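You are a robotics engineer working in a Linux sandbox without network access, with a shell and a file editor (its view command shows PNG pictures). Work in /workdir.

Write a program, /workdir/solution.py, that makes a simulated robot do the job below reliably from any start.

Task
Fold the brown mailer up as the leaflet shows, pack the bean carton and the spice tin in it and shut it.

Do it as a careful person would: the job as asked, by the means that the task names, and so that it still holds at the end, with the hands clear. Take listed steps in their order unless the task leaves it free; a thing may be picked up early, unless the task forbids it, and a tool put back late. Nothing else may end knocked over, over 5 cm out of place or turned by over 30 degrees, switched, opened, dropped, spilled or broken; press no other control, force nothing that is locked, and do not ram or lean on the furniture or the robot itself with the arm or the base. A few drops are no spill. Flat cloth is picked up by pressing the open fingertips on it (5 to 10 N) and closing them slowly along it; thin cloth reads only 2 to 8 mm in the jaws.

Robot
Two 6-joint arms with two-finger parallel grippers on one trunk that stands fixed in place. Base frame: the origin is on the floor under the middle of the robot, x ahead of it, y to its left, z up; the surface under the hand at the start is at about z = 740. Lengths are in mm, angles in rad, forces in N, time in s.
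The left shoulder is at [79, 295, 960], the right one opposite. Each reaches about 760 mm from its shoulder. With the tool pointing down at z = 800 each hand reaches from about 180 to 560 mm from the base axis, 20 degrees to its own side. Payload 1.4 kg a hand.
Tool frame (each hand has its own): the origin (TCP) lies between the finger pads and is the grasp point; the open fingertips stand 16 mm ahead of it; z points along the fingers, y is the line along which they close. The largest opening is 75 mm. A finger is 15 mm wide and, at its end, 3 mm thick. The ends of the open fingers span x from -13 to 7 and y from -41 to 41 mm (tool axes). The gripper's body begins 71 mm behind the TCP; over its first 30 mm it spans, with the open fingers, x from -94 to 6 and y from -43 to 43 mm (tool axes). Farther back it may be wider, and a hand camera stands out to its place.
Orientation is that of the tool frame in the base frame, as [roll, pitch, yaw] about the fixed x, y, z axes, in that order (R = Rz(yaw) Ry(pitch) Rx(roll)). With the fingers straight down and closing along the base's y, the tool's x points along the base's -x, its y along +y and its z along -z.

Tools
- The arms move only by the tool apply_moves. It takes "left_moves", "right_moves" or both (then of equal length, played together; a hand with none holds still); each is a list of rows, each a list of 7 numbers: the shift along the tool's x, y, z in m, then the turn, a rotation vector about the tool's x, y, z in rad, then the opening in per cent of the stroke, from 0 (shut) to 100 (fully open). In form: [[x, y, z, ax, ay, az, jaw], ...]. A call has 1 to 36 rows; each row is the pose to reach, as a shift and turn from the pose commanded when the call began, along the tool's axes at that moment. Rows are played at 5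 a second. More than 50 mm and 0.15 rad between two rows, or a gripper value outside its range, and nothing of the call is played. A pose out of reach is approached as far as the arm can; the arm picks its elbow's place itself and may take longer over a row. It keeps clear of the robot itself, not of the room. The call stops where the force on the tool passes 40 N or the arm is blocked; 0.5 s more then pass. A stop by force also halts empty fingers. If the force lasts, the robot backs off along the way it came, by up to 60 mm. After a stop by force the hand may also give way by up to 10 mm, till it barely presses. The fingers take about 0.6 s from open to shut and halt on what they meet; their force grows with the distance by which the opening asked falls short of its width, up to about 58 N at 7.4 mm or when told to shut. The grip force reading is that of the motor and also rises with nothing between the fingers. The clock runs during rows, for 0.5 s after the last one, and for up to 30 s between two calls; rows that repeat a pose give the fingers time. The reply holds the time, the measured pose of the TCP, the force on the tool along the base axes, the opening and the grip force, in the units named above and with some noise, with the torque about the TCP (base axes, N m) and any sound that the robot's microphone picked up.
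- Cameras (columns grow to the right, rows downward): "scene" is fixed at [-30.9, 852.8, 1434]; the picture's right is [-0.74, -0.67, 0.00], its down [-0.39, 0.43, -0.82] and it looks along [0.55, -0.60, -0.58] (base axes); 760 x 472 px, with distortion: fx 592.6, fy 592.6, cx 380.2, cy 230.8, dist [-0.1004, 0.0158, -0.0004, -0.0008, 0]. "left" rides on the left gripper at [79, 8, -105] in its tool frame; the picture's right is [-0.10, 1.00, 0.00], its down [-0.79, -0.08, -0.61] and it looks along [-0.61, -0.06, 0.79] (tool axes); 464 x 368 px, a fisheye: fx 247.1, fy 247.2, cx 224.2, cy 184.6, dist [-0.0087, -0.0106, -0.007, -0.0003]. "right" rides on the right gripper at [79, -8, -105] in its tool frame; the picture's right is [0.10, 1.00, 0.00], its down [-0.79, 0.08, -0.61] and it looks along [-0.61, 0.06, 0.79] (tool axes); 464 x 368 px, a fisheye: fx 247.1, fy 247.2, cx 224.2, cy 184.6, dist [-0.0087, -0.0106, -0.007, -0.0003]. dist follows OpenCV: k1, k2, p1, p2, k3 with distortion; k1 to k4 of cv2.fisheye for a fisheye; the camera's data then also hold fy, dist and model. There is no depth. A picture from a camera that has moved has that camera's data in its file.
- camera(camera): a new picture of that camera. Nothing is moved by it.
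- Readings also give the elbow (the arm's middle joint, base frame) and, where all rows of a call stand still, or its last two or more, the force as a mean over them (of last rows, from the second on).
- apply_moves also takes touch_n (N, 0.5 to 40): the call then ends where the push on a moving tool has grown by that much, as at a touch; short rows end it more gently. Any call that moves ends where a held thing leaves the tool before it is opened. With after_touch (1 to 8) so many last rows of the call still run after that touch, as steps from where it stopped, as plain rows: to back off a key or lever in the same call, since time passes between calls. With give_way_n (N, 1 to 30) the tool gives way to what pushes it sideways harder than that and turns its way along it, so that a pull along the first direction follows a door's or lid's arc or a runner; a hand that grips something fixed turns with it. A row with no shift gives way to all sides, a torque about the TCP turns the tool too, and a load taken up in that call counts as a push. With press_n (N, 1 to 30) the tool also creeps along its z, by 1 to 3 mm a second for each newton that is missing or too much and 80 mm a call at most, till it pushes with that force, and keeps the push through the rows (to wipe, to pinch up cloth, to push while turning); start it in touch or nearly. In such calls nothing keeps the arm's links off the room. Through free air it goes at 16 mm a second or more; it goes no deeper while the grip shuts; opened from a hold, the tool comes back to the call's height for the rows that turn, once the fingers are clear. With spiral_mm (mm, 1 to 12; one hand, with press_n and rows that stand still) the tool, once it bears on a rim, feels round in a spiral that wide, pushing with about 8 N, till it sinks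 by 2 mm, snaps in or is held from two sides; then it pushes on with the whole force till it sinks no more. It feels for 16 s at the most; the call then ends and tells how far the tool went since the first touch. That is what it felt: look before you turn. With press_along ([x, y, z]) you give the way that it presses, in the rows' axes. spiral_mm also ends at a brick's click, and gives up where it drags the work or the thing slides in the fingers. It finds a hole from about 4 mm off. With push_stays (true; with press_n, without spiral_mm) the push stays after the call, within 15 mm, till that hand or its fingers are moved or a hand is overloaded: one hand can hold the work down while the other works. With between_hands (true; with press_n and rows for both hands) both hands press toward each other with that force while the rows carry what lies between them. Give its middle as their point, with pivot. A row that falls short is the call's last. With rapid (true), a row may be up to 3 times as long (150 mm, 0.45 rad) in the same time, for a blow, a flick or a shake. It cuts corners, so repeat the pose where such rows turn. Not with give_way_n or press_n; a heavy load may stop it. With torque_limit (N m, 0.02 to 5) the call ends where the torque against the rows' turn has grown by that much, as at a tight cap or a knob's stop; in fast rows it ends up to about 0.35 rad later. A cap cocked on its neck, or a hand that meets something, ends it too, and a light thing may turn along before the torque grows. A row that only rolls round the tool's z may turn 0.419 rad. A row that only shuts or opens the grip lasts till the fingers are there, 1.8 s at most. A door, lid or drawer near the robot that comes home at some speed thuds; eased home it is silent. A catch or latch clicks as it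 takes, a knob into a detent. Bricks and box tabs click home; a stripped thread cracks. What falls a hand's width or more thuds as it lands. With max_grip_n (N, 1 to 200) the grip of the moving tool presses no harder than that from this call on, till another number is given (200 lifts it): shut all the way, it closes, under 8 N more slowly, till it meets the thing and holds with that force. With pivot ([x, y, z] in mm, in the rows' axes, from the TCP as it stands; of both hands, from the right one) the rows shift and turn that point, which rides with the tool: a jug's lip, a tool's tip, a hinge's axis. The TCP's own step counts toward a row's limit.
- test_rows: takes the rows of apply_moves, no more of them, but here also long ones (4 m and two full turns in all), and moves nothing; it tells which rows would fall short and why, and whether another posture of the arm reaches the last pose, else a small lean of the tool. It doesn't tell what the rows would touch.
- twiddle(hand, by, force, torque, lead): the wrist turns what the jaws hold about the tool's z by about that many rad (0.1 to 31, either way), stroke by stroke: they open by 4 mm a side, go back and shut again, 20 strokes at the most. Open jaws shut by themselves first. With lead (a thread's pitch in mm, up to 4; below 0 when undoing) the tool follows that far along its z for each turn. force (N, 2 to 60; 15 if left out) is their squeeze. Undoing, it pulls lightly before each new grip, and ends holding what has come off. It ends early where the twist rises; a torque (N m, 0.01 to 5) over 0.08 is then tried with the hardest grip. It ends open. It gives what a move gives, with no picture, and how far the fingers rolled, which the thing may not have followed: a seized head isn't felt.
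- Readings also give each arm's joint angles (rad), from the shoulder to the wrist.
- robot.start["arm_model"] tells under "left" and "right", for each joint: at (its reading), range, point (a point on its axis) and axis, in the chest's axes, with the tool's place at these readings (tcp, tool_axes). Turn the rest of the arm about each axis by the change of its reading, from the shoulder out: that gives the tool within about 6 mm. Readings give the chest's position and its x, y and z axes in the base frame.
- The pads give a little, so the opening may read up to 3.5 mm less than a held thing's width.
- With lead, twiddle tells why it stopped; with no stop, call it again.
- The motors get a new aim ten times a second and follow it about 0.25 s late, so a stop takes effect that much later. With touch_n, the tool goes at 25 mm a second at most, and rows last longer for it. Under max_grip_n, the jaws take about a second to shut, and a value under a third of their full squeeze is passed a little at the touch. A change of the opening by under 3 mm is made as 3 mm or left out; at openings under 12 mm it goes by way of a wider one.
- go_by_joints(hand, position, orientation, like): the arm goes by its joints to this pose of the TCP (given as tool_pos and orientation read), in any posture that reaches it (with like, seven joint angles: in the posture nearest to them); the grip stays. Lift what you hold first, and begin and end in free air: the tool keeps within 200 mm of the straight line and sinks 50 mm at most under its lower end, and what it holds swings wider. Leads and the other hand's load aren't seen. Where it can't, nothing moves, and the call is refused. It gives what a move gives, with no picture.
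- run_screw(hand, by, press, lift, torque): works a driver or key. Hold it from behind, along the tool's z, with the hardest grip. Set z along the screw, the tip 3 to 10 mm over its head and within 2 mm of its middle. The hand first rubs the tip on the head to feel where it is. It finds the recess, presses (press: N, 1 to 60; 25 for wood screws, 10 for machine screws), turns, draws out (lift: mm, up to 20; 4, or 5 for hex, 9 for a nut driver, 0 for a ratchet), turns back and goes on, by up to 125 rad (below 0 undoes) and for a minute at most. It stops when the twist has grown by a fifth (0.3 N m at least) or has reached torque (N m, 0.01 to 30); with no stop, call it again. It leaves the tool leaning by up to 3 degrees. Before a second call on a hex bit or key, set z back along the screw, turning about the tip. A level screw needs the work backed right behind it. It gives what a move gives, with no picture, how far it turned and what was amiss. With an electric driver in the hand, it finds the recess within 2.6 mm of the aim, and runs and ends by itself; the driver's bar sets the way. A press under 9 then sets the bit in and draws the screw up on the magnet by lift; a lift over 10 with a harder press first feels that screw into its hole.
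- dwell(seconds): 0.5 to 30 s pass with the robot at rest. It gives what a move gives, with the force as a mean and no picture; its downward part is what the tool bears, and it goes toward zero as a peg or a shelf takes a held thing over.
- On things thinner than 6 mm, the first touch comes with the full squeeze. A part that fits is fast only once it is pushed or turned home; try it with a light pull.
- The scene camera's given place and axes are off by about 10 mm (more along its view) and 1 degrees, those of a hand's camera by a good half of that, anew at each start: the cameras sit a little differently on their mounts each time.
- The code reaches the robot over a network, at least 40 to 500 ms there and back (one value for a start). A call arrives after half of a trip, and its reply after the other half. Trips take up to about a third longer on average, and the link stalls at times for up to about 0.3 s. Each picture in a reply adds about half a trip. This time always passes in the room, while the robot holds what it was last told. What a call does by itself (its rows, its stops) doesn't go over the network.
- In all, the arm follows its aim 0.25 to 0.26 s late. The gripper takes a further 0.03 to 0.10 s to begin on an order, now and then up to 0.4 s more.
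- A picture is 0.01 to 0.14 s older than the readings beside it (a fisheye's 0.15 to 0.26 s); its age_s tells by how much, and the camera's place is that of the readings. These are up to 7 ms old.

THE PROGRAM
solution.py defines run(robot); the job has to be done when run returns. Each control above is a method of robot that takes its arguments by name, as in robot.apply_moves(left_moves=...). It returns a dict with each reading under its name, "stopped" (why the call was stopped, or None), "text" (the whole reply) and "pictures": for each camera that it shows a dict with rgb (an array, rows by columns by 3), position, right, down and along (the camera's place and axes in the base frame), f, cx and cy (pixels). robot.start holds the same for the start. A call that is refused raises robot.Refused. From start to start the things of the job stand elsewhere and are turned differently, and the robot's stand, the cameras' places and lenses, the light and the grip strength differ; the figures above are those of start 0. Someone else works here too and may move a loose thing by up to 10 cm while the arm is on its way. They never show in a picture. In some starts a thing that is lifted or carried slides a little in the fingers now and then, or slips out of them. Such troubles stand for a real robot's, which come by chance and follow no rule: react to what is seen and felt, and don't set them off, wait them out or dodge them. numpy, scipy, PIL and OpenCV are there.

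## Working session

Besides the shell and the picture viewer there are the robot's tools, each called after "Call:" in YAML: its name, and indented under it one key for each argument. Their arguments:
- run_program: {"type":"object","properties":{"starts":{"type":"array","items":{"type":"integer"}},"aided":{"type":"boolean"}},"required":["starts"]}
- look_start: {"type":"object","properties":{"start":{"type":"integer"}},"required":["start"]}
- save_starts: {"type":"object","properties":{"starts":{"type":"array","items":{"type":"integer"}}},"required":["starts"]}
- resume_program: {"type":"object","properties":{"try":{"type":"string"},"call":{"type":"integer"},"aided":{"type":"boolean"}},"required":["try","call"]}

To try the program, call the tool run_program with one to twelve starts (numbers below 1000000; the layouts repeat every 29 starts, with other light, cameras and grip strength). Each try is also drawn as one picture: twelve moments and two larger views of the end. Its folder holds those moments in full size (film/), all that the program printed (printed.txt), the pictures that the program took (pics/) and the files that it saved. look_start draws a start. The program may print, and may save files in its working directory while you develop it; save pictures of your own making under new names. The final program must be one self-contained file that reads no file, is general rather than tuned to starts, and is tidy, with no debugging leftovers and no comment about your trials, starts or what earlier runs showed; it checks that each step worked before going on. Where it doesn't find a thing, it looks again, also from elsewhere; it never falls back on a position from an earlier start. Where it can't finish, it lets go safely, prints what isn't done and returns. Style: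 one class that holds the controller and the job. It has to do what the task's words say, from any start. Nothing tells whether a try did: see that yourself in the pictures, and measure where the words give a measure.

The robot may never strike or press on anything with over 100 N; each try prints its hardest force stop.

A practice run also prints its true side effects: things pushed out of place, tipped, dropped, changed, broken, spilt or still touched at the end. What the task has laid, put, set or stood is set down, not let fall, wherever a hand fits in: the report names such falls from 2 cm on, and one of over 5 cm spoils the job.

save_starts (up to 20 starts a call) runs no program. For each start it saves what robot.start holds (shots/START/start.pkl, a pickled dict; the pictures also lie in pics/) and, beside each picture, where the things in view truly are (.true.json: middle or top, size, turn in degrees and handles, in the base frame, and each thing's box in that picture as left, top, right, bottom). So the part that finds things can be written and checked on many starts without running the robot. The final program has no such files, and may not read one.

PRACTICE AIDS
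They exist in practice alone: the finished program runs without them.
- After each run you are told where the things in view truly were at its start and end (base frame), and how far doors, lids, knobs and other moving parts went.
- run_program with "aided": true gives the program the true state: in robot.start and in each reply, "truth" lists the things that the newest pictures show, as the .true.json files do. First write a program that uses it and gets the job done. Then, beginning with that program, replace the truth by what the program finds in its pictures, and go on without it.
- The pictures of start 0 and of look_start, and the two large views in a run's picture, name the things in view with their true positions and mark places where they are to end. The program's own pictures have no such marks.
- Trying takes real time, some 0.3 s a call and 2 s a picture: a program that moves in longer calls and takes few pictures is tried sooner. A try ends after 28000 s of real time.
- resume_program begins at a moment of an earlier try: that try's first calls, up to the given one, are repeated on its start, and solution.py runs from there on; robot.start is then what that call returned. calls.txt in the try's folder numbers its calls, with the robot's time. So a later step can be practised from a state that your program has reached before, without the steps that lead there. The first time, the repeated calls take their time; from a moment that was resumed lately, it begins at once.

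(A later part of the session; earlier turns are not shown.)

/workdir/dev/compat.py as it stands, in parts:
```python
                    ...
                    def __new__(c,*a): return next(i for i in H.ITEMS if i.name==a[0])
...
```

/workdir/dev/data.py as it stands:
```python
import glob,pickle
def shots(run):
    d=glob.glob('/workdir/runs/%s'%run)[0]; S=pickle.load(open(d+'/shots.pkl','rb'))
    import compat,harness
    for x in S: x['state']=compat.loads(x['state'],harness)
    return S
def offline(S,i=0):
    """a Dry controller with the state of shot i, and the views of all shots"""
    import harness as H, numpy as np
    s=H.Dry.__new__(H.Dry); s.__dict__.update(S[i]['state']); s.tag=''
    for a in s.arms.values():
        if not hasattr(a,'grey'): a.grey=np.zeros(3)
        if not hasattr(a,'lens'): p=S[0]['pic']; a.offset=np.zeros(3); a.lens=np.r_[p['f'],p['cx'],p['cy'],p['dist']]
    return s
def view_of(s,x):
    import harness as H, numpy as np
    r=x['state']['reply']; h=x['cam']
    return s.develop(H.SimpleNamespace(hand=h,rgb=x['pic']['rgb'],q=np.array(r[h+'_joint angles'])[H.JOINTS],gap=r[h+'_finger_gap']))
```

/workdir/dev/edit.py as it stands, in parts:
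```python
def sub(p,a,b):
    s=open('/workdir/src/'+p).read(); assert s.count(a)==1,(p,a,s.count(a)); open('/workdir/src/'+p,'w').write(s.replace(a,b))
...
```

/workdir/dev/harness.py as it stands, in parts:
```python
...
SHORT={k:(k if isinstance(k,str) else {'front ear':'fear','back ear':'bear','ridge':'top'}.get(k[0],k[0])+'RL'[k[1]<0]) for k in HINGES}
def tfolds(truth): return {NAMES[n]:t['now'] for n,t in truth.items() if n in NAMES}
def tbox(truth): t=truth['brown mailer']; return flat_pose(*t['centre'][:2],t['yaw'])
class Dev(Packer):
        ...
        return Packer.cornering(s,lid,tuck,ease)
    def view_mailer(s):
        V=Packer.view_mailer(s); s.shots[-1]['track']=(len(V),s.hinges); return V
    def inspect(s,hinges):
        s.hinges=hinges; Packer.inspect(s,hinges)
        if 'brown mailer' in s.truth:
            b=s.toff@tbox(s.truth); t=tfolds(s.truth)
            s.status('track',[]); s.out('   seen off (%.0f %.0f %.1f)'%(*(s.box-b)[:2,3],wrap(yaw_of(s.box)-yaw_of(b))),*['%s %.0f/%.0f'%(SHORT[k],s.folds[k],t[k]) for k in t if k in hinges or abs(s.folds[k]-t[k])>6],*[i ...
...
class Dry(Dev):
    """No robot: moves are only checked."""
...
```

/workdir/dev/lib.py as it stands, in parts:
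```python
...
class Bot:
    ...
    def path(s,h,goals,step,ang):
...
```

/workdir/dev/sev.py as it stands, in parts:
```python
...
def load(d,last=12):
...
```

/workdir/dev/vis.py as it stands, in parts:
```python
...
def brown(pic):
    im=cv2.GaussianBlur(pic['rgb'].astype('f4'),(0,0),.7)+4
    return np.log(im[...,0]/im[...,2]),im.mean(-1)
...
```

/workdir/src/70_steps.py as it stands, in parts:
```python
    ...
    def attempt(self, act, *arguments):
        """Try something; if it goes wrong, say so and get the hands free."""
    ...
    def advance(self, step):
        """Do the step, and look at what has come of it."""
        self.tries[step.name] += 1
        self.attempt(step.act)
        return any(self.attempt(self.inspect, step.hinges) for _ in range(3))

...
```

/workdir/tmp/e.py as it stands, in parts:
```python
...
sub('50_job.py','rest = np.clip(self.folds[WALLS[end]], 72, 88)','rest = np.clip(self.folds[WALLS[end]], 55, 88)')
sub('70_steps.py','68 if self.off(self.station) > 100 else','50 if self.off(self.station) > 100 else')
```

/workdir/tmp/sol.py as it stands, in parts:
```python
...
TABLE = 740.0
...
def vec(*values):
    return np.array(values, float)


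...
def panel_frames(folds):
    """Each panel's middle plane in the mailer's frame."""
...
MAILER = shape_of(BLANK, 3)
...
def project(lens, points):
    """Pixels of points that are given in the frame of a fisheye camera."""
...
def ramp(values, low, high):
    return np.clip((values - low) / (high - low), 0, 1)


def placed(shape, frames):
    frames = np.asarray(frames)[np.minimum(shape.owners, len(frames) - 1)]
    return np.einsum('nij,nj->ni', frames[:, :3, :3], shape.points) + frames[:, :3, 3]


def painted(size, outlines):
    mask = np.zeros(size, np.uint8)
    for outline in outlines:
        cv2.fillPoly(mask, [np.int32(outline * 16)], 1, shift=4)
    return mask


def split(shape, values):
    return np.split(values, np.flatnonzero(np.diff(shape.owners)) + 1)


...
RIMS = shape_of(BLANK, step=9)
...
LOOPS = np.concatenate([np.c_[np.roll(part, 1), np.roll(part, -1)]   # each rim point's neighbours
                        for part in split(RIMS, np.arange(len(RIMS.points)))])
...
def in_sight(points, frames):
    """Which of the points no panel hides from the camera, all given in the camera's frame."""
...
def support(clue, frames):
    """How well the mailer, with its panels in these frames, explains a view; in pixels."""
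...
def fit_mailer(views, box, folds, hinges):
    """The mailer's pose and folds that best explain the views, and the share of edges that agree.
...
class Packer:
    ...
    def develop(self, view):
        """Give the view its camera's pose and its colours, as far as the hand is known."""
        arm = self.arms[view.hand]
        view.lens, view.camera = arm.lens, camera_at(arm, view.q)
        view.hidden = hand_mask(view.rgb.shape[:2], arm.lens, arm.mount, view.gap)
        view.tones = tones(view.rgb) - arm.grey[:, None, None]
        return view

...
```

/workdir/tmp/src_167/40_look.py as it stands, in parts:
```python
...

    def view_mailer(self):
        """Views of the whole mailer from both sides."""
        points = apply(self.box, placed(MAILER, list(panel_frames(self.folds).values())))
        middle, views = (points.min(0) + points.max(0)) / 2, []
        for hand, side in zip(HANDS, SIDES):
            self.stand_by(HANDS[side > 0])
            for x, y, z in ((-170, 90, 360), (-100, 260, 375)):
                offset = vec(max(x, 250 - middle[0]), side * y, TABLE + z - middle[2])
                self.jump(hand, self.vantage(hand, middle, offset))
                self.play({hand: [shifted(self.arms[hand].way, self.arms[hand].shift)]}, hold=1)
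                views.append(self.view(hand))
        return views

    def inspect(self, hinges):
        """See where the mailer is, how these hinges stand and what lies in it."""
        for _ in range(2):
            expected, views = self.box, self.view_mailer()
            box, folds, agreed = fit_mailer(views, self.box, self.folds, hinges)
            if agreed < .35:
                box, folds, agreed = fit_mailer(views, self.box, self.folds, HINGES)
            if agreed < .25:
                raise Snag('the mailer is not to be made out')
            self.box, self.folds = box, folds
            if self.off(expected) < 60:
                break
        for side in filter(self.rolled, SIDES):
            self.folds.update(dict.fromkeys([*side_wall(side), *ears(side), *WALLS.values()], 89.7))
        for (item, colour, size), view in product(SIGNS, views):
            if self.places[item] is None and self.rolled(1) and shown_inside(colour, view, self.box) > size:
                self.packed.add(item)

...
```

```bash
cd /workdir && cat dev/insp.py; cat > tmp/e207.py <<'E'
import sys; sys.path.insert(0,'/workdir/dev')
from sev import *
import trk_ as T
E
cat > tmp/e207.py <<'E'
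import sys; sys.path.insert(0,'/workdir/dev')
from sev import *
s,V,T=load('173_start207:400',4)
box=s.toff@tbox(T); f=tfolds(T)
C=list(map(clues,V))
for a in range(-30,125,10):
    fr=box@np.array(list(panel_frames({**f,('front ear',-1):a}).values()))
    x=[support(c,fr) for c in C]
    if a==-30: x0=np.array(x)
    print(a,np.round(np.array(x)-x0),round(sum(x)-x0.sum()))
ims=[]
for v in V:
    im=cv2.resize(v.rgb[...,::-1],None,fx=2,fy=2,interpolation=cv2.INTER_CUBIC)
    for ff,col in ((f,(0,255,0)),({**f,('front ear',-1):0},(0,0,255))):
        P=placed(MAILER,inv(v.camera)@box@np.array(list(panel_frames(ff).values())))
        for p in (project(v.lens,P)+.5)*2-.5: cv2.circle(im,tuple(np.int32(p*16)),10,col,-1,cv2.LINE_AA,4)
    ims.append(im[:400])
cv2.imwrite('tmp/v.png',np.vstack([np.hstack(ims[:2]),np.hstack(ims[2:])]))
E
python3 tmp/e207.py
```

```text
"""inspections stored by aided runs: list of dicts with views, predicted state, truth"""
import sys; sys.path.insert(0,'/workdir/dev')
from harness import *
from data import *
def load(run):
    S=shots(run); out=[]
    for i,x in enumerate(S):
        if 'track' in x:
            n,hinges=x['track']; s=offline(S,i); s.__dict__.pop('reply',None)
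            raw=[]
            for y in S[i-n+1:i+1]:
                r=y['state']['reply']; h=y['cam']
                raw.append(SimpleNamespace(hand=h,rgb=y['pic']['rgb'],q=np.array(r[h+'_joint angles'])[JOINTS],gap=r[h+'_finger_gap']))
            out.append(dict(run=run,n=x['n'],stage=getattr(s,'stage',-1),hinges=hinges,raw=raw,state=dict(s.__dict__),box=s.toff@tbox(x['truth']),folds={**s.folds,**tfolds(x['truth'])},truth=x['truth']))
    return out
if __name__=='__main__':
    for run in sys.argv[1:]:
        I=load(run); pickle.dump(I,open('/workdir/tmp/I_%s.pkl'%run,'wb')); print(run,[(x['stage']) for x in I])
-30 [0. 0. 0. 0.] 0
-20 [  0.  10. 138. 138.] 285
-10 [  0.  27. 296. 260.] 584
0 [  0.  46. 619. 385.] 1051
10 [  0.  78. 479. 354.] 911
20 [  0.  86. 443. 303.] 832
30 [  0.  87. 458. 271.] 816
40 [  0.  82. 427. 273.] 782
50 [  0.  67. 450. 239.] 755
60 [  0.  66. 436. 197.] 698
70 [  0.  87. 455. 184.] 727
80 [-18. 191. 479. 210.] 862
90 [-17. 107. 489. 282.] 861
100 [-32.  68. 482. 244.] 763
110 [-30.  20. 437. 273.] 700
120 [-37.  13. 435. 262.] 672
```

View /workdir/tmp/v.png

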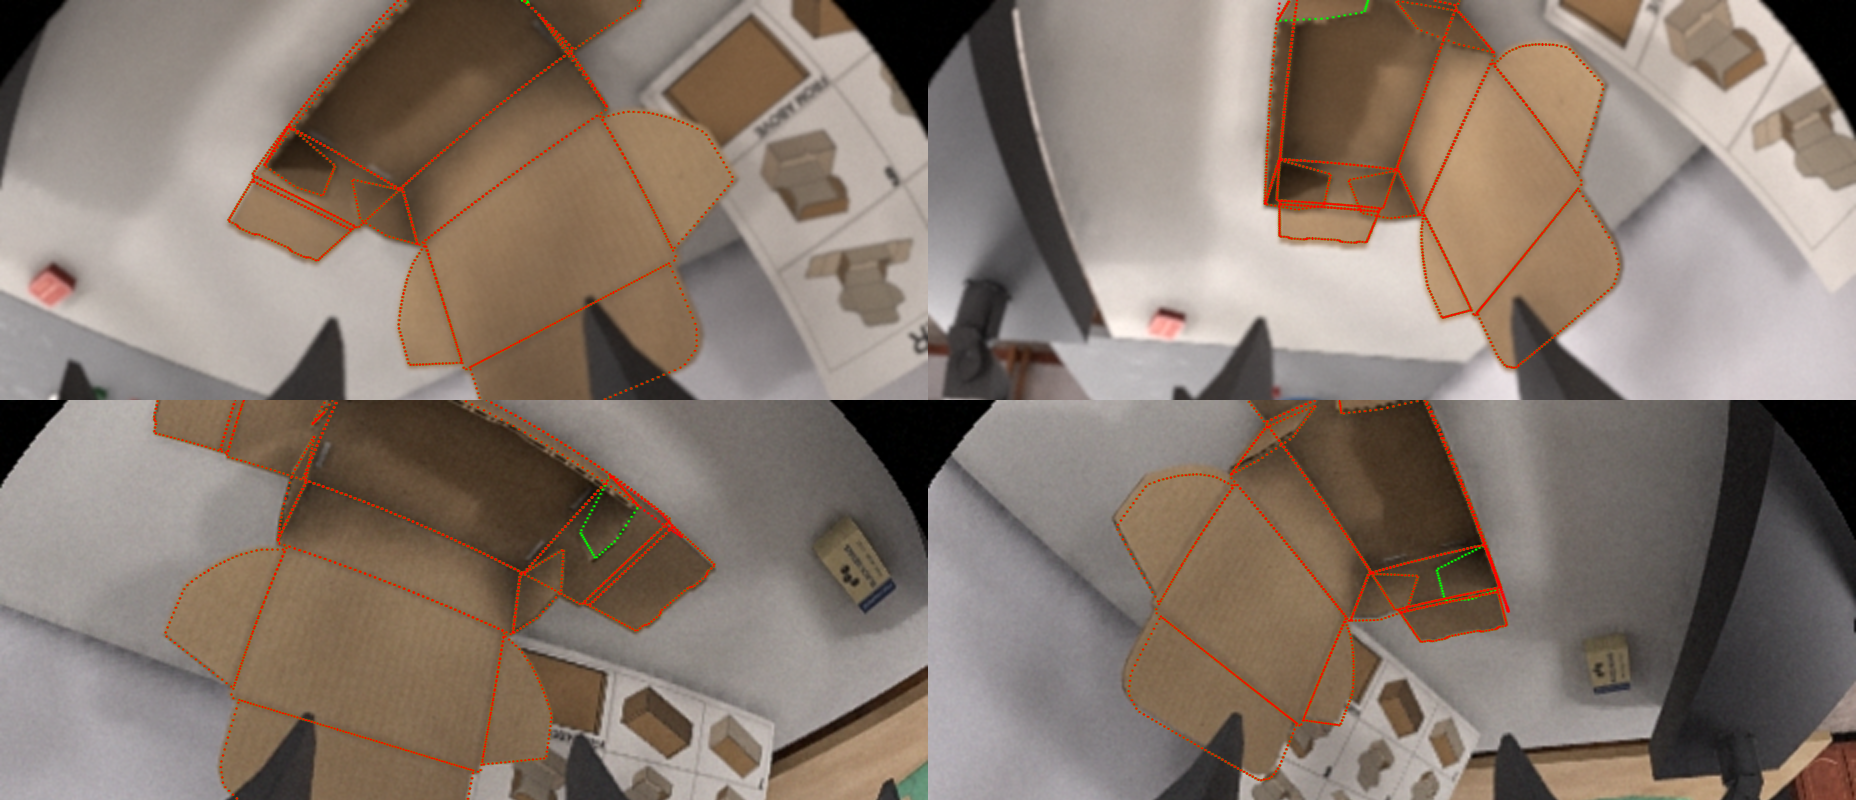

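```bash
cd /workdir && nproc; free -g | head -2; cat dev/data.py; ls -d runs/17[0-3]* runs/16[0-9]* | wc -l; for d in runs/1[5-7]*; do [ -f $d/shots.pkl ] && echo -n "$(basename $d):$(du -m $d/shots.pkl | cut -f1) "; done; cat src/50_job.py
```

```text
2
               total        used        free      shared  buff/cache   available
Mem:               3           0           3           0           0           3
import glob,pickle
def shots(run):
    d=glob.glob('/workdir/runs/%s'%run)[0]; S=pickle.load(open(d+'/shots.pkl','rb'))
    import compat,harness
    for x in S: x['state']=compat.loads(x['state'],harness)
    return S
def offline(S,i=0):
    """a Dry controller with the state of shot i, and the views of all shots"""
    import harness as H, numpy as np
    s=H.Dry.__new__(H.Dry); s.__dict__.update(S[i]['state']); s.tag=''
    for a in s.arms.values():
        if not hasattr(a,'grey'): a.grey=np.zeros(3)
        if not hasattr(a,'lens'): p=S[0]['pic']; a.offset=np.zeros(3); a.lens=np.r_[p['f'],p['cx'],p['cy'],p['dist']]
    return s
def view_of(s,x):
    import harness as H, numpy as np
    r=x['state']['reply']; h=x['cam']
    return s.develop(H.SimpleNamespace(hand=h,rgb=x['pic']['rgb'],q=np.array(r[h+'_joint angles'])[H.JOINTS],gap=r[h+'_finger_gap']))
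51
150_start121:62 150_start123:53 150_start124:57 150_start126:57 150_start127:57 150_start130:57 151_start104:5 153_start127:55 153_start133:55 153_start134:55 153_start142:53 153_start143:59 154_start133:7 155_start133:5 156_start133:6 157_start144:52 157_start145:53 157_start146:50 157_start147:52 157_start148:101 157_start149:54 157_start150:55 157_start151:54 157_start152:53 157_start153:55 157_start154:57 157_start155:57 159_start158:15 162_start24:22 162_start3:22 163_start2:38 163_start24:40 163_start3:58 164_start3:29 165_start3:23 166_start24:16 168_start179:32 168_start182:31 172_start182:13 173_start190:59 173_start191:66 173_start192:55 173_start193:60 173_start194:52 173_start195:57 173_start196:53 173_start197:55 173_start207:37 173_start208:55 173_start211:55 173_start218:57 
    # ---- Moving the blank

    def slide(self, goal, push=13):
        """Drag the blank toward the goal under two fingertips, which go farther as they slip on it."""
        beyond = nudged(goal, *.17 * (goal - self.box)[:2, 3], .17 * wrap(yaw_of(goal) - yaw_of(self.box)))
        end, ways = self.plan_slide(self.route(self.box, beyond, MAILER.points))
        for hand in HANDS:
            first = ways[hand][0]
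            self.jump(hand, shifted(first, 50 * UP))
            self.land(hand, first)
            self.play({hand: [first._replace(force=-push * UP)]})
            ways[hand] = [b._replace(force=push * (.45 * (b.tip - a.tip) / max(norm(b.tip - a.tip), 2) - UP))
                          for a, b in zip(ways[hand], ways[hand][1:])]
        for first in range(0, len(ways['left']), 4):
            self.play({hand: ways[hand][first:first + 4] for hand in HANDS}, step=8, hold=1)
            for hand in HANDS:
                height = apply(self.tool_pose(hand), TIP)[2] - TABLE - 3 + .07 * push
                self.arms[hand].shift = self.arms[hand].shift - np.clip(height, -1.5, 1.5) * UP
        self.box = nudged(end, *.2 * (self.box - end)[:2, 3], .2 * wrap(yaw_of(self.box) - yaw_of(end)))
        for hand in HANDS:
            self.let_up(hand, 60)

    # ---- Folding

    def pry(self, axes, edge, inward, hinge, push, lift, upto, follow=0):
        """Raise a panel that lies flat by the friction of a fingertip pushed against its edge."""
        edge, inward, hinge = vec(*edge, 0), vec(*inward, 0), vec(*hinge, 0)
        before = edge - 10 * inward
        self.jump(self.worker, self.way(axes, before + 25 * UP, gap=0))
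        self.land(self.worker, self.way(axes, before))
        height = 2
        for inset in (-10, -4, 3, 5):
            self.work(self.way(axes, edge + inset * inward + height * UP), step=5, hold=1)
            height += .7 * (1.3 - self.tip(self.worker)[2])
        self.work(*[self.way(axes, edge + 3 * inward - UP, share * push * inward - 3 * UP)
                    for share in (0, 0, .33, .67, 1)], hold=1)
        ways = []
        for angle in range(0, upto + 1, 2):
            swing = hinged(hinge, np.cross(UP, inward), angle)
            point = apply(swing, edge + .5 * UP)
            force = swing[:3, :3] @ (push * inward + lift * min(1, angle / 18) * UP)
            turned = spin(follow * unspin(swing[:3, :3])) @ axes
            ways.append(self.way(turned, point + 3 * inward, force))
        self.work(*ways)
        self.work(self.way(turned, point - 8 * inward + 5 * UP),
                  self.way(turned, before + (point[2] + 5) * UP), step=20)

    def on_wall(self, end, angle, reach=58, depth=None, force=1):
        """A way with the fingertips at the outer face of the back (end 1) or the front wall."""
        c, s = cos_sin(angle)
        outward, inward = vec(0, end * c, s), vec(0, -end * s, c)
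        depth = np.interp(angle, [70, 130], [4.5, 2]) if depth is None else depth
        tip = vec(28 * (end < 0), end * 61.7, 1.5) + reach * outward - depth * inward
        if end > 0:
            axes = across(np.interp(angle, [12, 25, 50, 70, 136, 155], [62, 66, 66, 58, 44, 28]),
                          np.interp(angle, [65, 110], [22, 12]))
        else:
            axes = across(np.interp(angle, [60, 136], [-55, -46]), 15)
        load = np.interp(angle, [105, 132, 144], [300, 500, 900] if end > 0 else [300, 300, 650])
        drag = np.interp(angle, [128, OVER, 152], [0, .45, .15]) * (end > 0)
        return self.way(axes, np.maximum(tip, (-np.inf, -np.inf, 2)),
                        force * load / reach * (inward - drag * outward), 0)

    def wall_angle(self, end):
        """The angle of a wall, as told by the fingertips that press on it."""
        _, y, z = self.tip(self.worker) - vec(0, end * 61.7, 1.5)
        return np.degrees(np.arctan2(z, end * y) - np.arcsin(2 / np.hypot(y, z)))

    def raise_wall(self, end):
        """Get behind a wall that stands off the table, and push it well past upright."""
        rest = self.folds[WALLS[end]]
        start = min(70, rest)
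        behind = self.on_wall(end, max(0, start - 12), 95, 12, 0)
        self.jump(self.worker, shifted(behind, 25 * UP * (end < 0)))
        self.work(behind, self.on_wall(end, start, 58, 14, 0), step=15)
        for angles in np.array_split(np.linspace(start, OVER, 16), 4):
            self.work(*[self.on_wall(end, a, force=np.interp(a, [rest, 125], [.2, 1])) for a in angles],
                      hold=1)

    def crease_wall(self, end, target=153):
        """Press a raised wall down to the target, so that it will spring back to upright."""
        angle = OVER
        for _ in range(8):
            short = target - self.wall_angle(end)
            if short < 1.5 or norm(self.read_force(self.worker)) > 26:
                break
            angles = angle + np.linspace(0, min(5, short + 1), 4)[1:]
            self.work(*[self.on_wall(end, a) for a in angles], hold=1)
            angle = angles[-1]
        self.folds[WALLS[end]] = min(86, .647 * (self.wall_angle(end) - 18))
        self.work(self.on_wall(end, OVER), step=6)

    def release_wall(self, end):
        easing = [self.on_wall(end, a, force=np.interp(a, [90, 150], [0, .8])) for a in range(130, 80, -10)]
        self.work(*easing, self.on_wall(end, 70, 70, 25, 0))

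    def get_under_lid(self):
        """Lead the fingers in under the lid, slanted as far as the wrist's range asks."""
        for tilt in (22, 28, 34, 40):
            ways = [self.way(across(lean, tilt), (0, y, z), gap=0) for lean, y, z in UNDER_LID]
            if all(self.reaches(self.worker, way, .05) for way in ways):
                break
        self.jump(self.worker, ways[0])
        self.work(*ways, step=15)

    def bend_front(self, target):
        """From under the lid, tip the floor up, so that the pinned front wall takes a set."""
        def lifting(angle, force=0):
            swing = hinged(vec(0, -61.6, 1.5), (1, 0, 0), angle)
            return self.way(across(62, 22), apply(swing, (0, 116, -2)), force * swing[:3, 2])

        for angles in np.array_split(np.arange(5, target + 1, 5), 4):
            self.work(*[lifting(a, 2) for a in angles], hold=1)
        self.work(*[lifting(a) for a in range(target, 4, -10)])

    def carry(self, goal):
        """Slide the half-folded mailer to the goal by its front wall."""
        c, s = cos_sin(self.folds['front'])
        grip = vec(25, -61.6 - 42 * c, 42 * s)
        axes = across(0, next((tilt for tilt in (15, 22, 29) if self.reaches(
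            self.worker, self.way(across(0, tilt), grip + 70 * UP), .1)), 36))
        self.jump(self.worker, self.way(axes, grip + 70 * UP, gap=36))
        self.work(self.way(axes, grip), hold=1)
        self.work(self.way(axes, grip, gap=0), hold=3, max_grip_n=20)
        self.settle(self.worker)
        arm = self.arms[self.worker]
        held = inv(self.box) @ pose(arm.way.axes, arm.way.tip + arm.shift + 3 * UP)
        points = placed(MAILER, list(panel_frames(self.folds).values()))
        poses = [frame @ held for frame in self.route(self.box, goal, points)]
        ways = [Way(frame[:3, :3], frame[:3, 3], np.zeros(3), 0) for frame in poses]
        self.work(*ways, hold=2)
        self.box = goal
        self.work(ways[-1]._replace(tip=ways[-1].tip - 3 * UP, gap=36), hold=3, max_grip_n=200)
        self.let_up(self.worker, 70)

    def fold_ear(self, end, target):
        """Sweep the front (end -1) or the back ear in and past square, just above its lower edge."""
        axes = aim(135, 47) @ rz(106) if end > 0 else aim(160, 52) @ rz(76)
        rise = 44 * cos_sin(min(90, self.folds[WALLS[end]] - 5))[0]

        def behind(angle):
            c, s = cos_sin(angle)
            return self.way(axes, (100 + 44 * c + 5 * s, end * (64 - 44 * s + 6 * c),
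                                   16 + rise * (s if c < 0 else 1)))

        self.jump(self.worker, self.way(axes, (195, end * 114, 45), gap=0))
        self.work(*[self.way(axes, (x, end * 114, 15 + rise)) for x in (180, 128)])
        self.work(*[behind(a) for a in [*range(-50, target, 20), target]], step=12, hold=1)
        self.work(behind(110), self.way(axes, (130, end * 10, 25)), self.way(axes, (205, end * 10, 70)))

    def draw_upright(self, end):
        """Pull a long wall in by its ear, so that the ear does not stand out over the side wall."""
        def on_ear(angle, gap, push=0, back=0):
            swing = hinged(vec(0, end * 61.7, 1.5), (end, 0, 0), angle - 90)
            axes = swing[:3, :3] @ along(0, 46 if end > 0 else 22)
            tip = apply(swing, (100, 28 if end > 0 else -22, 33)) - back * axes[:, 2]
            return self.way(axes, tip, push * vec(0, -.6 * end, -.8), gap)

        rest = np.clip(self.folds[WALLS[end]], 55, 88)
        self.jump(self.worker, on_ear(rest, 36, back=70))
        self.work(on_ear(rest, 36), hold=1)
        self.work(on_ear(rest, 0), hold=4, max_grip_n=25)
        self.work(on_ear(92, 0, 8), step=3, hold=2)
        self.work(on_ear(88, 0))
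        self.let_go(36)
        self.work(on_ear(88, 36, back=70))

    def roll_side(self):
        """Raise a side wall, roll its inner wall over the ears and pinch the two together."""
        def finger(x, z, lean, force=(0, 0, 0), gap=0):
            return self.way(along(lean, 25), vec(x, -8, z) + ry(lean) @ (gap / 2, 0, 0), force, gap)

        def on_outer(angle):
            c, s = cos_sin(angle)
            reach, depth = np.interp(angle, [30, 70], [118, 110]), np.interp(angle, [20, 45], [12, 3])
            return finger(103.3 + reach * c + depth * s, max(3, 1.5 + reach * s - depth * c), 58,
                          2.2 * vec(-s, 0, c), np.interp(angle, [45, 90], [0, 58]))

        def on_inner(angle):
            c, s = cos_sin(angle)
            x, z = 103.3 - 42 * s + 3 * c, 69.5 + 42 * c + 3 * s
            return finger(x, z, min(58, np.degrees(np.arctan2(z - 55, 111 - x))),
                          np.interp(angle, [70, 110], [5, 3]) * vec(-c * (c > 0), 0, -s),
                          min(58, np.hypot(z - 55, 111 - x)))

        side = self.mirror[0]
        if self.folds['ridge', side] + self.folds['inner', side] > 60:
            self.jump(self.worker, finger(180, 75, 56, gap=58))
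            self.work(finger(111, 87, 56, gap=58), *map(on_inner, (40, 55, 70)), step=12)
        else:
            under = np.clip(self.height(('inner', side)) - 13, 4, 9)
            self.jump(self.worker, finger(262, 30, 45))
            self.work(finger(262, under + 2, 58), finger(222, under, 58), step=15)
            self.work(*map(on_outer, range(10, 91, 10)), step=15)
            self.work(*map(on_inner, range(10, 71, 15)), step=12)
        self.work(*map(on_inner, range(80, 111, 10)), step=12)
        for x, z, gap in ((64, 46, 46), (68, 40, 43), (72, 32, 40), (76, 24, 36)):
            self.work(finger(x, z, 0, -3 * UP, gap), step=8, hold=1)
            if self.read_force(self.worker)[2] > 11:
                break
        self.work(finger(x, z, 0, gap=gap)._replace(gap=0), hold=4, max_grip_n=25)
        self.work(self.way(along(0, 25), (100, -8, z)), hold=2)
        if self.read_gap(self.worker) > 33:
            raise Snag('the inner wall has caught on the ears')

    def press_ridge(self, side, gap, limit):
        """From astride a rolled wall, press on its top with the palm, up to the limit or a click."""
        axes, y, z, clicks = along(0, 46), 28, 21, self.tabs[side]
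        self.let_go(max(12, self.read_gap(self.worker)) + 5)
        self.work(self.way(axes, (100, y, 27)), step=8)
        closing = [*np.arange(self.read_gap(self.worker) - 3.5, 13, -3.5), gap]
        self.work(*[self.way(axes, (100, y, 24), gap=narrower) for narrower in closing],
                  hold=5, max_grip_n=200 if gap else 14)
        for _ in range(14):
            _, drag, push = self.box[:3, :3].T @ self.read_force(self.worker)
            if push > limit or self.tabs[side] > clicks:
                break
            if self.read_gap(self.worker) < gap - .8:
                self.let_go(15)
                self.work(self.way(axes, (100, y, z), gap=gap), hold=4)
            y, z = y + np.clip(.6 * drag, -5, 2) * (push > 6), z - np.interp(push, [6, 30], [3.5, 1.5])
            self.work(self.way(axes, (100, y, z)), step=3, hold=1)
        self.work(self.way(axes, (100, y, min(z + 8, 22))), self.way(axes, (100, 28, 22)), step=5)

    def press_tabs(self, side):
        """Press the tabs into their slots; one that rests on its slot's rim needs a squeeze as well."""
        self.pinned = 13
        for gap, limit in ((10, 27), (0, 29), (10, 33), (0, 33)):
            if not self.tabs[side]:
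                self.press_ridge(side, gap, limit)
        self.press_ridge(side, 10, 26)
        self.let_go(36)
        self.work(self.way(along(0, 25), (100, -8, 110)))
```

```bash
cd /workdir && cat > dev/tev.py <<'E'
import sys; sys.path.insert(0,'/workdir/dev')
from insp import *
import harness as H, time
base=H.support
def make(mode):
    def support(clue, frames):
        frames = clue.inward @ frames
        points = placed(RIMS, frames)
        pixels = project(clue.lens, points)
        mask = painted(clue.brown.shape, split(RIMS, pixels))
        area = cv2.mean(clue.brown, mask)[0] * cv2.countNonZero(mask)
        column, row = np.clip(pixels + 1.5, 0, vec(*clue.shown.shape[::-1]) - 1).astype(int).T
        u, v = (pixels[LOOPS[:, 0]] - pixels[LOOPS[:, 1]]).T / 2
        length = np.hypot(u, v) + 1e-9
        crosswise, lengthwise = (np.sqrt(np.abs((clue.slopes[row, column] * np.c_[a * a, a * b, b * b]).sum(1)))
                                 for a, b in ((v, -u), (u, v)))
        edges = (ramp((crosswise - lengthwise) / length, 0, .05) - .3) * length
        ok=clue.shown[row, column] & in_sight(points, frames)
        if mode=='face':
            facing = np.abs((frames[RIMS.owners, :3, 2] * points).sum(1)) / norm(points, axis=1)
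            edges = edges * np.interp(facing, [.03, .15], [.4, 1])
        return area + 4 * edges[ok].sum()
    return support
if __name__=='__main__':
  modes=sys.argv[1].split(',')
  for run in sys.argv[2:]:
    for x in load(run):
        s=Dry.__new__(Dry); s.__dict__.update(x['state']); V=[s.develop(v) for v in x['raw']]
        o=[]
        for m in modes:
            H.support=make(m); t0=time.time()
            b,f,a=H.fit_mailer(V,s.box,s.folds,x['hinges'])
            o.append('%s %.0fs off %.1f '%(m,time.time()-t0,norm((b-x['box'])[:2,3]))+' '.join('%s %.0f/%.0f'%(SHORT[k],f[k],x['folds'][k]) for k in x['hinges'] if abs(f[k]-x['folds'][k])>5))
        print(run,x['stage'],x['n'],' || '.join(o),flush=True)
E
(OMP_NUM_THREADS=1 OPENBLAS_NUM_THREADS=1 timeout 500 python3 dev/tev.py base,face 173_start207 173_start190 173_start191 > tmp/tev1.txt 2>&1 &) ; OMP_NUM_THREADS=1 OPENBLAS_NUM_THREADS=1 timeout 500 python3 dev/tev.py base,face 173_start192 173_start193 173_start194 > tmp/tev2.txt 2>&1; cat tmp/tev1.txt tmp/tev2.txt | cut -c10-170
```

```text
207 0 124 base 1s off 1.5  || face 1s off 1.5 
207 0 158 base 1s off 1.2  || face 1s off 1.2 
207 1 196 base 2s off 0.7  || face 2s off 0.7 
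207 2 243 base 3s off 0.6  || face 3s off 0.6 
207 3 285 base 3s off 1.5  || face 3s off 1.4 
207 4 323 base 2s off 1.9  || face 3s off 1.9 
207 5 348 base 2s off 2.3  || face 2s off 2.6 
207 6 383 base 4s off 1.8  || face 4s off 1.8 
207 7 417 base 4s off 1.5 fearL 1/80 || face 4s off 1.6 
207 7 447 base 4s off 0.6 fearL 0/81 || face 4s off 0.5 
207 7 477 base 3s off 0.7 fearL 0/82 || face 3s off 1.0 
207 7 507 base 2s off 1.1 fearL 1/82 || face 2s off 1.2 
207 7 537 base 2s off 1.4 fearL 0/83 || face 2s off 1.5 
190 0 137 base 1s off 0.3  || face 1s off 0.3 
190 1 177 base 1s off 0.4  || face 1s off 0.4 
190 2 222 base 2s off 1.1  || face 2s off 1.1 
190 3 264 base 2s off 2.4  || face 2s off 2.4 
190 4 302 base 1s off 2.5  || face 1s off 2.5 
190 5 327 base 1s off 2.7  || face 1s off 2.7 
190 6 362 base 2s off 1.5  || face 2s off 1.5 
190 5 387 base 1s off 2.1  || face 2s off 2.1 
190 6 418 base 2s off 0.9  || face 2s off 1.0 
190 7 453 base 2s off 2.2  || face 2s off 2.2 
190 8 507 base 1s off 3.4  || face 1s off 3.4 
190 9 568 base 4s off 2.0 bearL 100/90 || face 4s off 1.9 fearL 84/90 bearL 83/90 innerL 97/91
190 10 608 base 1s off 2.1  || face 1s off 2.1 
190 11 656 base 5s off 1.5 topR 44/58 innerR 65/50 || face 5s off 1.6 topR 43/58 innerR 68/50
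190 11 707 base 5s off 2.2 fearR 99/90 bearR 95/90 || face 4s off 2.2 fearR 102/90 bearR 95/90 topR 85/90
190 12 732 base 2s off 2.4  || face 2s off 2.4 
190 13 779 base 2s off 1.6  || face 1s off 1.4 
190 14 828 base 1s off 2.4  || face 1s off 2.4 
190 15 854 base 1s off 1.7  || face 1s off 1.8 
190 16 923 base 3s off 2.1  || face 4s off 2.1 
190 17 948 base 3s off 1.9  || face 3s off 1.9 
190 18 997 base 2s off 1.6  || face 3s off 1.6 
191 0 98 base 1s off 1.2  || face 1s off 1.2 
191 0 196 base 1s off 2.6  || face 1s off 2.6 
191 0 230 base 1s off 2.6  || face 1s off 2.6 
191 0 265 base 1s off 2.9  || face 1s off 2.9 
191 1 303 base 2s off 2.9  || face 1s off 2.9 
191 1 343 base 1s off 2.1  || face 2s off 2.1 
191 1 383 base 1s off 2.3  || face 1s off 2.3 
191 2 427 base 3s off 3.1  || face 3s off 3.1 
191 3 470 base 3s off 1.7  || face 3s off 1.5 
191 4 510 base 2s off 1.5  || face 2s off 1.5 
191 5 535 base 2s off 1.7  || face 2s off 1.7 
191 6 569 base 4s off 2.1  || face 4s off 2.2 
191 7 604 base 4s off 0.8  || face 4s off 0.8 
191 8 658 base 2s off 1.7  || face 2s off 1.7 
191 9 743 base 4s off 1.7 fearL 100/90 bearL 80/90 innerL 96/90 || face 4s off 1.7 fearL 100/90 bearL 82/90 topL 94/89 innerL 101/90
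191 10 779 base 2s off 1.4  || face 2s off 1.4 
191 11 836 base 4s off 1.0 fearR 102/90 bearR 103/90 topR 97/90 || face 4s off 1.1 fearR 101/90 bearR 108/90 topR 98/90
191 12 861 base 2s off 1.3  || face 2s off 1.3 
191 13 906 base 1s off 1.6  || face 2s off 1.6 
191 14 953 base 2s off 1.6  || face 2s off 1.6 
191 15 979 base 2s off 1.7  || face 2s off 1.7 
191 16 1048 base 4s off 0.8  || face 4s off 0.8 
192 0 138 base 1s off 0.4  || face 1s off 0.4 
192 0 175 base 1s off 1.0  || face 1s off 1.0 
192 1 214 base 2s off 0.3  || face 1s off 0.3 
192 2 261 base 3s off 2.0  || face 3s off 2.0 
192 3 303 base 3s off 2.8  || face 3s off 2.9 
192 4 340 base 2s off 2.1  || face 2s off 2.1 
192 5 365 base 2s off 1.3  || face 2s off 1.3 
192 6 400 base 3s off 0.5  || face 4s off 0.6 
192 7 435 base 3s off 2.5  || face 4s off 2.4 
192 8 488 base 2s off 4.3  || face 2s off 4.3 
192 9 549 base 6s off 2.8 bearL 84/90 topL 56/87 innerL 111/92 || face 5s off 2.8 bearL 84/90 topL 56/87 innerL 111/92
192 10 587 base 1s off 2.9  || face 1s off 2.9 
192 11 647 base 3s off 2.3 fearR 98/90 bearR 98/90 || face 4s off 2.3 fearR 98/90 bearR 99/90
192 12 672 base 1s off 3.3  || face 1s off 3.3 
192 13 718 base 1s off 2.5  || face 1s off 2.3 
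192 14 768 base 1s off 3.0  || face 1s off 3.0 
192 15 794 base 1s off 2.3  || face 1s off 2.2 
192 16 863 base 2s off 3.6  || face 2s off 3.6 
192 17 888 base 2s off 3.2  || face 3s off 3.2 
192 18 938 base 3s off 1.7  || face 3s off 1.7 
193 0 137 base 1s off 1.8  || face 1s off 1.8 
193 0 174 base 1s off 1.1  || face 1s off 1.1 
193 1 215 base 1s off 1.1  || face 1s off 1.1 
193 2 261 base 2s off 1.9  || face 2s off 1.9 
193 3 303 base 2s off 2.3  || face 2s off 2.0 
193 4 341 base 1s off 2.2  || face 1s off 2.3 
193 5 366 base 1s off 1.8  || face 1s off 1.8 
193 6 402 base 3s off 2.9  || face 3s off 3.0 
193 7 437 base 3s off 3.5  || face 4s off 3.5 
193 8 491 base 2s off 5.0  || face 2s off 5.0 
193 9 574 base 3s off 2.9 bearL 95/90 || face 4s off 2.9 
193 10 612 base 1s off 2.9  || face 2s off 2.9 
193 10 652 base 2s off 3.3  || face 1s off 3.3 
193 11 711 base 3s off 2.0 fearR 103/90 bearR 103/90 || face 3s off 2.1 fearR 103/90 bearR 103/90 innerR 84/89
193 13 758 base 1s off 2.7  || face 2s off 2.7 
193 14 798 base 1s off 2.5  || face 1s off 2.5 
193 14 864 base 2s off 2.0  || face 2s off 2.0 
193 15 890 base 1s off 2.4  || face 1s off 2.4 
193 16 958 base 2s off 2.2  || face 2s off 2.2 
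193 17 983 base 2s off 2.5  || face 2s off 2.5 
193 18 1032 base 2s off 2.6  || face 2s off 2.6 
194 0 138 base 1s off 1.2  || face 1s off 1.2 
194 1 177 base 1s off 0.8  || face 1s off 0.8 
194 2 223 base 2s off 1.3  || face 2s off 1.3 
194 3 265 base 2s off 0.8  || face 2s off 0.8 
194 4 303 base 1s off 1.0  || face 2s off 1.0 
194 5 328 base 2s off 1.7  || face 2s off 1.7 
194 6 363 base 3s off 1.4  || face 4s off 1.4 
194 7 398 base 3s off 2.2  || face 3s off 2.3 
194 8 451 base 2s off 1.1 topL 5/11 || face 2s off 1.1 topL 5/11
194 9 524 base 5s off 1.2 bearL 97/90 || face 5s off 1.3 fearL 73/90
194 10 563 base 2s off 2.0  || face 1s off 2.0 
194 11 621 base 3s off 0.8 fearR 103/90 bearR 95/90 topR 102/91 innerR 83/88 || face 4s off 0.8 fearR 103/90 bearR 107/90 topR 83/91
194 12 646 base 1s off 0.7  || face 1s off 0.6 
194 13 693 base 1s off 2.1  || face 1s off 2.1 
194 14 743 base 1s off 1.6  || face 1s off 1.6 
194 15 769 base 1s off 2.1  || face 1s off 2.1 
194 16 838 base 4s off 2.3  || face 3s off 2.3 
194 17 863 base 3s off 1.9  || face 4s off 1.8 
194 18 912 base 4s off 1.3  || face 4s off 1.3 
```

```bash
cd /workdir && cat dev/edit.py && python3 - <<'E'
import sys; sys.path.insert(0,'dev')
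from edit import sub
sub('25_track.py',"""    edges = (ramp((crosswise - lengthwise) / length, 0, .05) - .3) * length
""","""    facing = np.abs((frames[RIMS.owners, :3, 2] * points).sum(1)) / norm(points, axis=1)
    weights = length * np.interp(facing, [.03, .15], [.4, 1])      # seen edge-on, two rims share an edge
    edges = (ramp((crosswise - lengthwise) / length, 0, .05) - .3) * weights
""")
sub('40_look.py','''    def view_mailer(self):
        """Views of the whole mailer from both sides."""''','''    def view_mailer(self, aside):
        """Views of the whole mailer from both sides, from this far aside of the usual spots."""''')
sub('40_look.py',"offset = vec(max(x, 250 - middle[0]), side * y, TABLE + z - middle[2])","offset = vec(max(x - aside, 250 - middle[0]), side * (y + aside), TABLE + z - middle[2])")
sub('40_look.py',"def inspect(self, hinges):","def inspect(self, hinges, aside):")
sub('40_look.py',"self.view_mailer()","self.view_mailer(aside)")
sub('70_steps.py','''        """Do the step, and look at what has come of it."""
        self.tries[step.name] += 1
        self.attempt(step.act)
        return any(self.attempt(self.inspect, step.hinges) for _ in range(3))''','''        """Do the step, and look at what has come of it; a second look is taken from elsewhere."""
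        looks = self.tries[step.name] + np.arange(3)
        self.tries[step.name] += 1
        self.attempt(step.act)
        return any(self.attempt(self.inspect, step.hinges, look % 2 * 50) for look in looks)''')
E
grep -n "inspect\|view_mailer" src/*; sed -i 's/def view_mailer(s):/def view_mailer(s,aside=0):/; s/Packer.view_mailer(s);/Packer.view_mailer(s,aside);/; s/def inspect(s,hinges):/def inspect(s,hinges,aside=0):/; s/Packer.inspect(s,hinges)/Packer.inspect(s,hinges,aside)/' dev/harness.py; ./build.sh; ./tr.sh 173_start190 608 710 170
```

```text
def sub(p,a,b):
    s=open('/workdir/src/'+p).read(); assert s.count(a)==1,(p,a,s.count(a)); open('/workdir/src/'+p,'w').write(s.replace(a,b))
def cut(p,a,b,new):
    s=open('/workdir/src/'+p).read(); i=s.index(a); j=s.index(b,i); open('/workdir/src/'+p,'w').write(s[:i]+new+s[j:])
src/40_look.py:109:    def view_mailer(self, aside):
src/40_look.py:122:    def inspect(self, hinges, aside):
src/40_look.py:125:            expected, views = self.box, self.view_mailer(aside)
src/70_steps.py:221:        return any(self.attempt(self.inspect, step.hinges, look % 2 * 50) for look in looks)
unused top []
unused def __init__
undefined set()
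attrs set, never read set()
long [] lines 2138
[608] track | 
   seen off (2 -1 0.6) outerR 3/2 topR 11/12
== 11 roll the right wall in [608]
[609] pin:1095 l(-38 -9 50.0) F(0 -0 2) | 
   land left 6.6 [-4.  2. 12.]
[615] pin:1096 l(-40 -11 0.6) F(-0 -3 18) | 
[616] pin:1096 l(-40 -11 0.6) F(-0 -3 18) | 
[617] roll_side:1533 r(260 -11 28.9) F(-0 -1 2) | 
[618] roll_side:1534 r(221 -12 5.8) F(1 2 -3) | outerR=5 innerR=0 topR=14
[619] roll_side:1535 r(119 -12 87.5) F(1 -0 2) g57.9/0 | fearR=88 bearR=88 outerR=77 innerR=7 topR=26
[620] roll_side:1536 r(86 -12 69.4) F(0 2 0) g55.0/1 | outerR=88 innerR=12 topR=64
[621] roll_side:1537 r(85 -11 55.8) F(1 -2 2) g49.1/0 | fearR=90 bearR=90 outerR=90 topR=99
[622] roll_side:1539 r(87 -12 44.7) F(1 -3 4) g46.2/0 | innerR=29
[623] roll_side:1539 r(89 -11 37.4) F(-2 -0 4) g43.2/1 | innerR=37
[624] roll_side:1539 r(90 -10 29.2) F(-0 -1 4) g40.3/0 | innerR=47
[625] roll_side:1539 r(91 -10 21.7) F(-0 -2 3) g37.4/0 | innerR=54
[626] roll_side:1542 r(92 -9 23.7) F(0 -1 -0) g24.0/22 | innerR=70 topR=92
[627] roll_side:1543 r(94 -10 23.4) F(-1 2 -0) g21.0/20 | innerR=80 topR=86
[628] let_go:1064 r(93 -9 24.3) F(-1 0 -1) g26.4/0 | innerR=74 topR=87
[629] press_ridge:1551 r(97 18 20.1) F(-2 -2 2) g26.4/0 | 440 -6 741 -89 topR=90
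  [630] ['stopped in row 3 (left hand): the force on the tool passed its limit at 40 N (the readings are from after the stop); the commanded']
[630] press_ridge:1553 r(94 26 25.4) F(3 -6 10) g15.0/13 | 443 -4 741 -89 topL=88 innerR=100 topR=72
SNAG stopped in row 3 (left hand): the force on the tool passed its limit at 40 N (the readings fold_side_wall:1998 press_tabs:1571 press_ridge:1553
[631] withdraw:1036 r(95 27 25.3) F(-1 1 1) g40.8/0 | outerR=88 innerR=81 topR=77
[632] withdraw:1038 r(99 -10 74.1) F(-1 3 -1) g40.8/0 | fearR=87 bearR=87 outerR=64 innerR=52 topR=62
[633] withdraw:1038 r(98 -31 103.8) F(-1 2 -0) g40.8/0 | fearR=85 outerR=51 innerR=50 topR=58
[634] withdraw:1038 r(98 -54 133.3) F(1 -0 -2) g40.8/0 | 
[635] withdraw:1036 l(-38 -7 2.9) F(0 -3 10) | 
[636] withdraw:1038 l(-53 -34 55.3) F(1 2 -2) | 442 -3 741 -88 
[637] withdraw:1038 l(-55 -47 91.5) F(2 2 -1) | 
[638] withdraw:1038 l(-59 -59 127.1) F(-0 0 -2) | 
[640] view_mailer:1222 l(-35 -60 273.8) F(0 -1 0) g75.0/0 | 
[641] view_mailer:1223 l(-35 -60 273.8) F(0 0 1) g75.0/0 | 
[644] view_mailer:1222 l(-140 -47 308.9) F(2 3 1) g75.0/0 | 
[645] view_mailer:1223 l(-139 -48 309.8) F(1 3 2) g75.0/0 | 
[649] view_mailer:1222 r(22 -54 272.6) F(2 -3 -1) g74.9/0 | 
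[650] view_mailer:1223 r(22 -54 272.6) F(2 -2 -1) g74.9/0 | 
[653] view_mailer:1222 r(128 -56 309.1) F(-1 3 2) g74.9/0 | 
[654] view_mailer:1223 r(127 -56 309.3) F(-1 3 2) g74.9/0 | 
[656] track | 
   seen off (2 0 -0.3) fearR 88/85 back 90/88 bearR 84/86 outerR 53/51 innerR 65/50 topR 44/58 front 90/88
== 11 roll the right wall in [656]
[657] pin:1095 l(-41 -11 46.3) F(0 -0 2) | 
   land left 6.9 [-6.  2. 10.]
[661] pin:1096 l(-45 -14 -0.0) F(0 -3 22) | 
[662] pin:1096 l(-43 -14 1.1) F(0 -1 18) | 
[663] roll_side:1529 r(196 -12 50.6) F(1 -1 1) g57.8/0 | 
[664] roll_side:1530 r(95 -16 63.0) F(1 0 -2) g54.9/0 | fearR=88 outerR=72
[665] roll_side:1537 r(89 -15 53.1) F(2 -3 2) g49.1/1 | bearR=89 outerR=82 innerR=67
[666] roll_side:1539 r(89 -14 42.8) F(1 -3 1) g46.1/0 | outerR=85 innerR=77
[667] roll_side:1539 r(91 -14 36.2) F(-0 -1 1) g43.2/1 | fearR=89 topR=67
[668] roll_side:1539 r(94 -14 28.4) F(-0 -1 3) g40.2/0 | outerR=88 topR=76
[669] roll_side:1539 r(95 -14 20.2) F(-1 -1 3) g35.8/1 | topR=82
[670] roll_side:1542 r(95 -11 23.1) F(-0 1 -0) g16.3/15 | outerR=90 innerR=98 topR=73
[671] roll_side:1543 r(101 -12 22.0) F(-1 2 -0) g9.0/23 | innerR=108
[672] let_go:1064 r(101 -12 22.3) F(-2 3 -2) g17.0/0 | innerR=99 topR=80
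  [673] ['heard: click, click']
[673] press_ridge:1551 r(103 18 20.3) F(-0 -0 2) g17.0/0 | 
[674] press_ridge:1553 r(102 25 21.3) F(-0 -1 3) g9.9/0 | topR=82
[675] press_ridge:1564 r(101 26 20.5) F(-0 0 3) g9.9/1 | 
[676] let_go:1064 r(102 26 19.7) F(-0 -0 2) g17.0/0 | innerR=97
[677] press_ridge:1551 r(102 25 25.4) F(-1 1 -2) g17.0/0 | 
[678] press_ridge:1553 r(102 25 22.2) F(1 -2 2) g10.6/0 | 
[679] press_ridge:1563 r(102 27 17.2) F(2 -7 8) g10.4/3 | innerR=95 topR=85
[680] press_ridge:1563 r(101 26 16.9) F(2 -3 11) g10.2/2 | innerR=92 topR=89
[681] press_ridge:1563 r(100 27 17.6) F(1 -5 14) g10.2/2 | 
[682] press_ridge:1563 r(100 28 17.7) F(3 -6 17) g10.4/2 | 
[683] press_ridge:1563 r(99 27 18.2) F(3 -5 19) g10.6/4 | 
[684] press_ridge:1563 r(98 28 19.2) F(4 -2 19) g10.9/4 | front=89
[685] press_ridge:1563 r(99 28 18.7) F(5 -7 26) g10.9/6 | back=89
[686] press_ridge:1564 r(101 24 19.1) F(-0 1 -3) g10.2/2 | innerR=90
[687] let_go:1064 r(101 24 19.3) F(-1 0 -2) g36.2/0 | 
[688] press_tabs:1574 r(98 -2 109.5) F(0 1 -2) g36.2/0 | 
[689] unpin:1105 l(-45 -12 20.0) F(0 -0 -2) | 
[691] view_mailer:1222 l(-38 -60 273.8) F(0 0 -1) g75.0/0 | 
[692] view_mailer:1223 l(-38 -61 273.8) F(-1 -0 -2) g75.0/0 | 
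[695] view_mailer:1222 l(-141 -47 308.7) F(1 2 0) g75.0/0 | 
[696] view_mailer:1223 l(-141 -47 309.0) F(1 3 2) g75.0/0 | 
[700] view_mailer:1222 r(20 -57 273.6) F(2 -3 -2) g75.0/0 | 
[701] view_mailer:1223 r(20 -56 273.9) F(3 -3 -2) g75.0/0 | 
[704] view_mailer:1222 r(125 -60 308.7) F(-2 4 2) g75.0/0 | 
[705] view_mailer:1223 r(125 -60 308.8) F(-1 2 1) g75.0/0 | 
[707] track | 
   seen off (2 0 -0.0) fearR 90/90 back 90/89 bearR 90/90 outerR 90/90 innerR 90/90 topR 90/90 front 90/89
== 12 set the box straight [707]
[709] carry:1463 r(28 -64 110.0) F(0 0 2) g36.0/0 | 
[710] carry:1464 r(29 -66 39.8) F(0 -0 1) g36.0/0 | 
```

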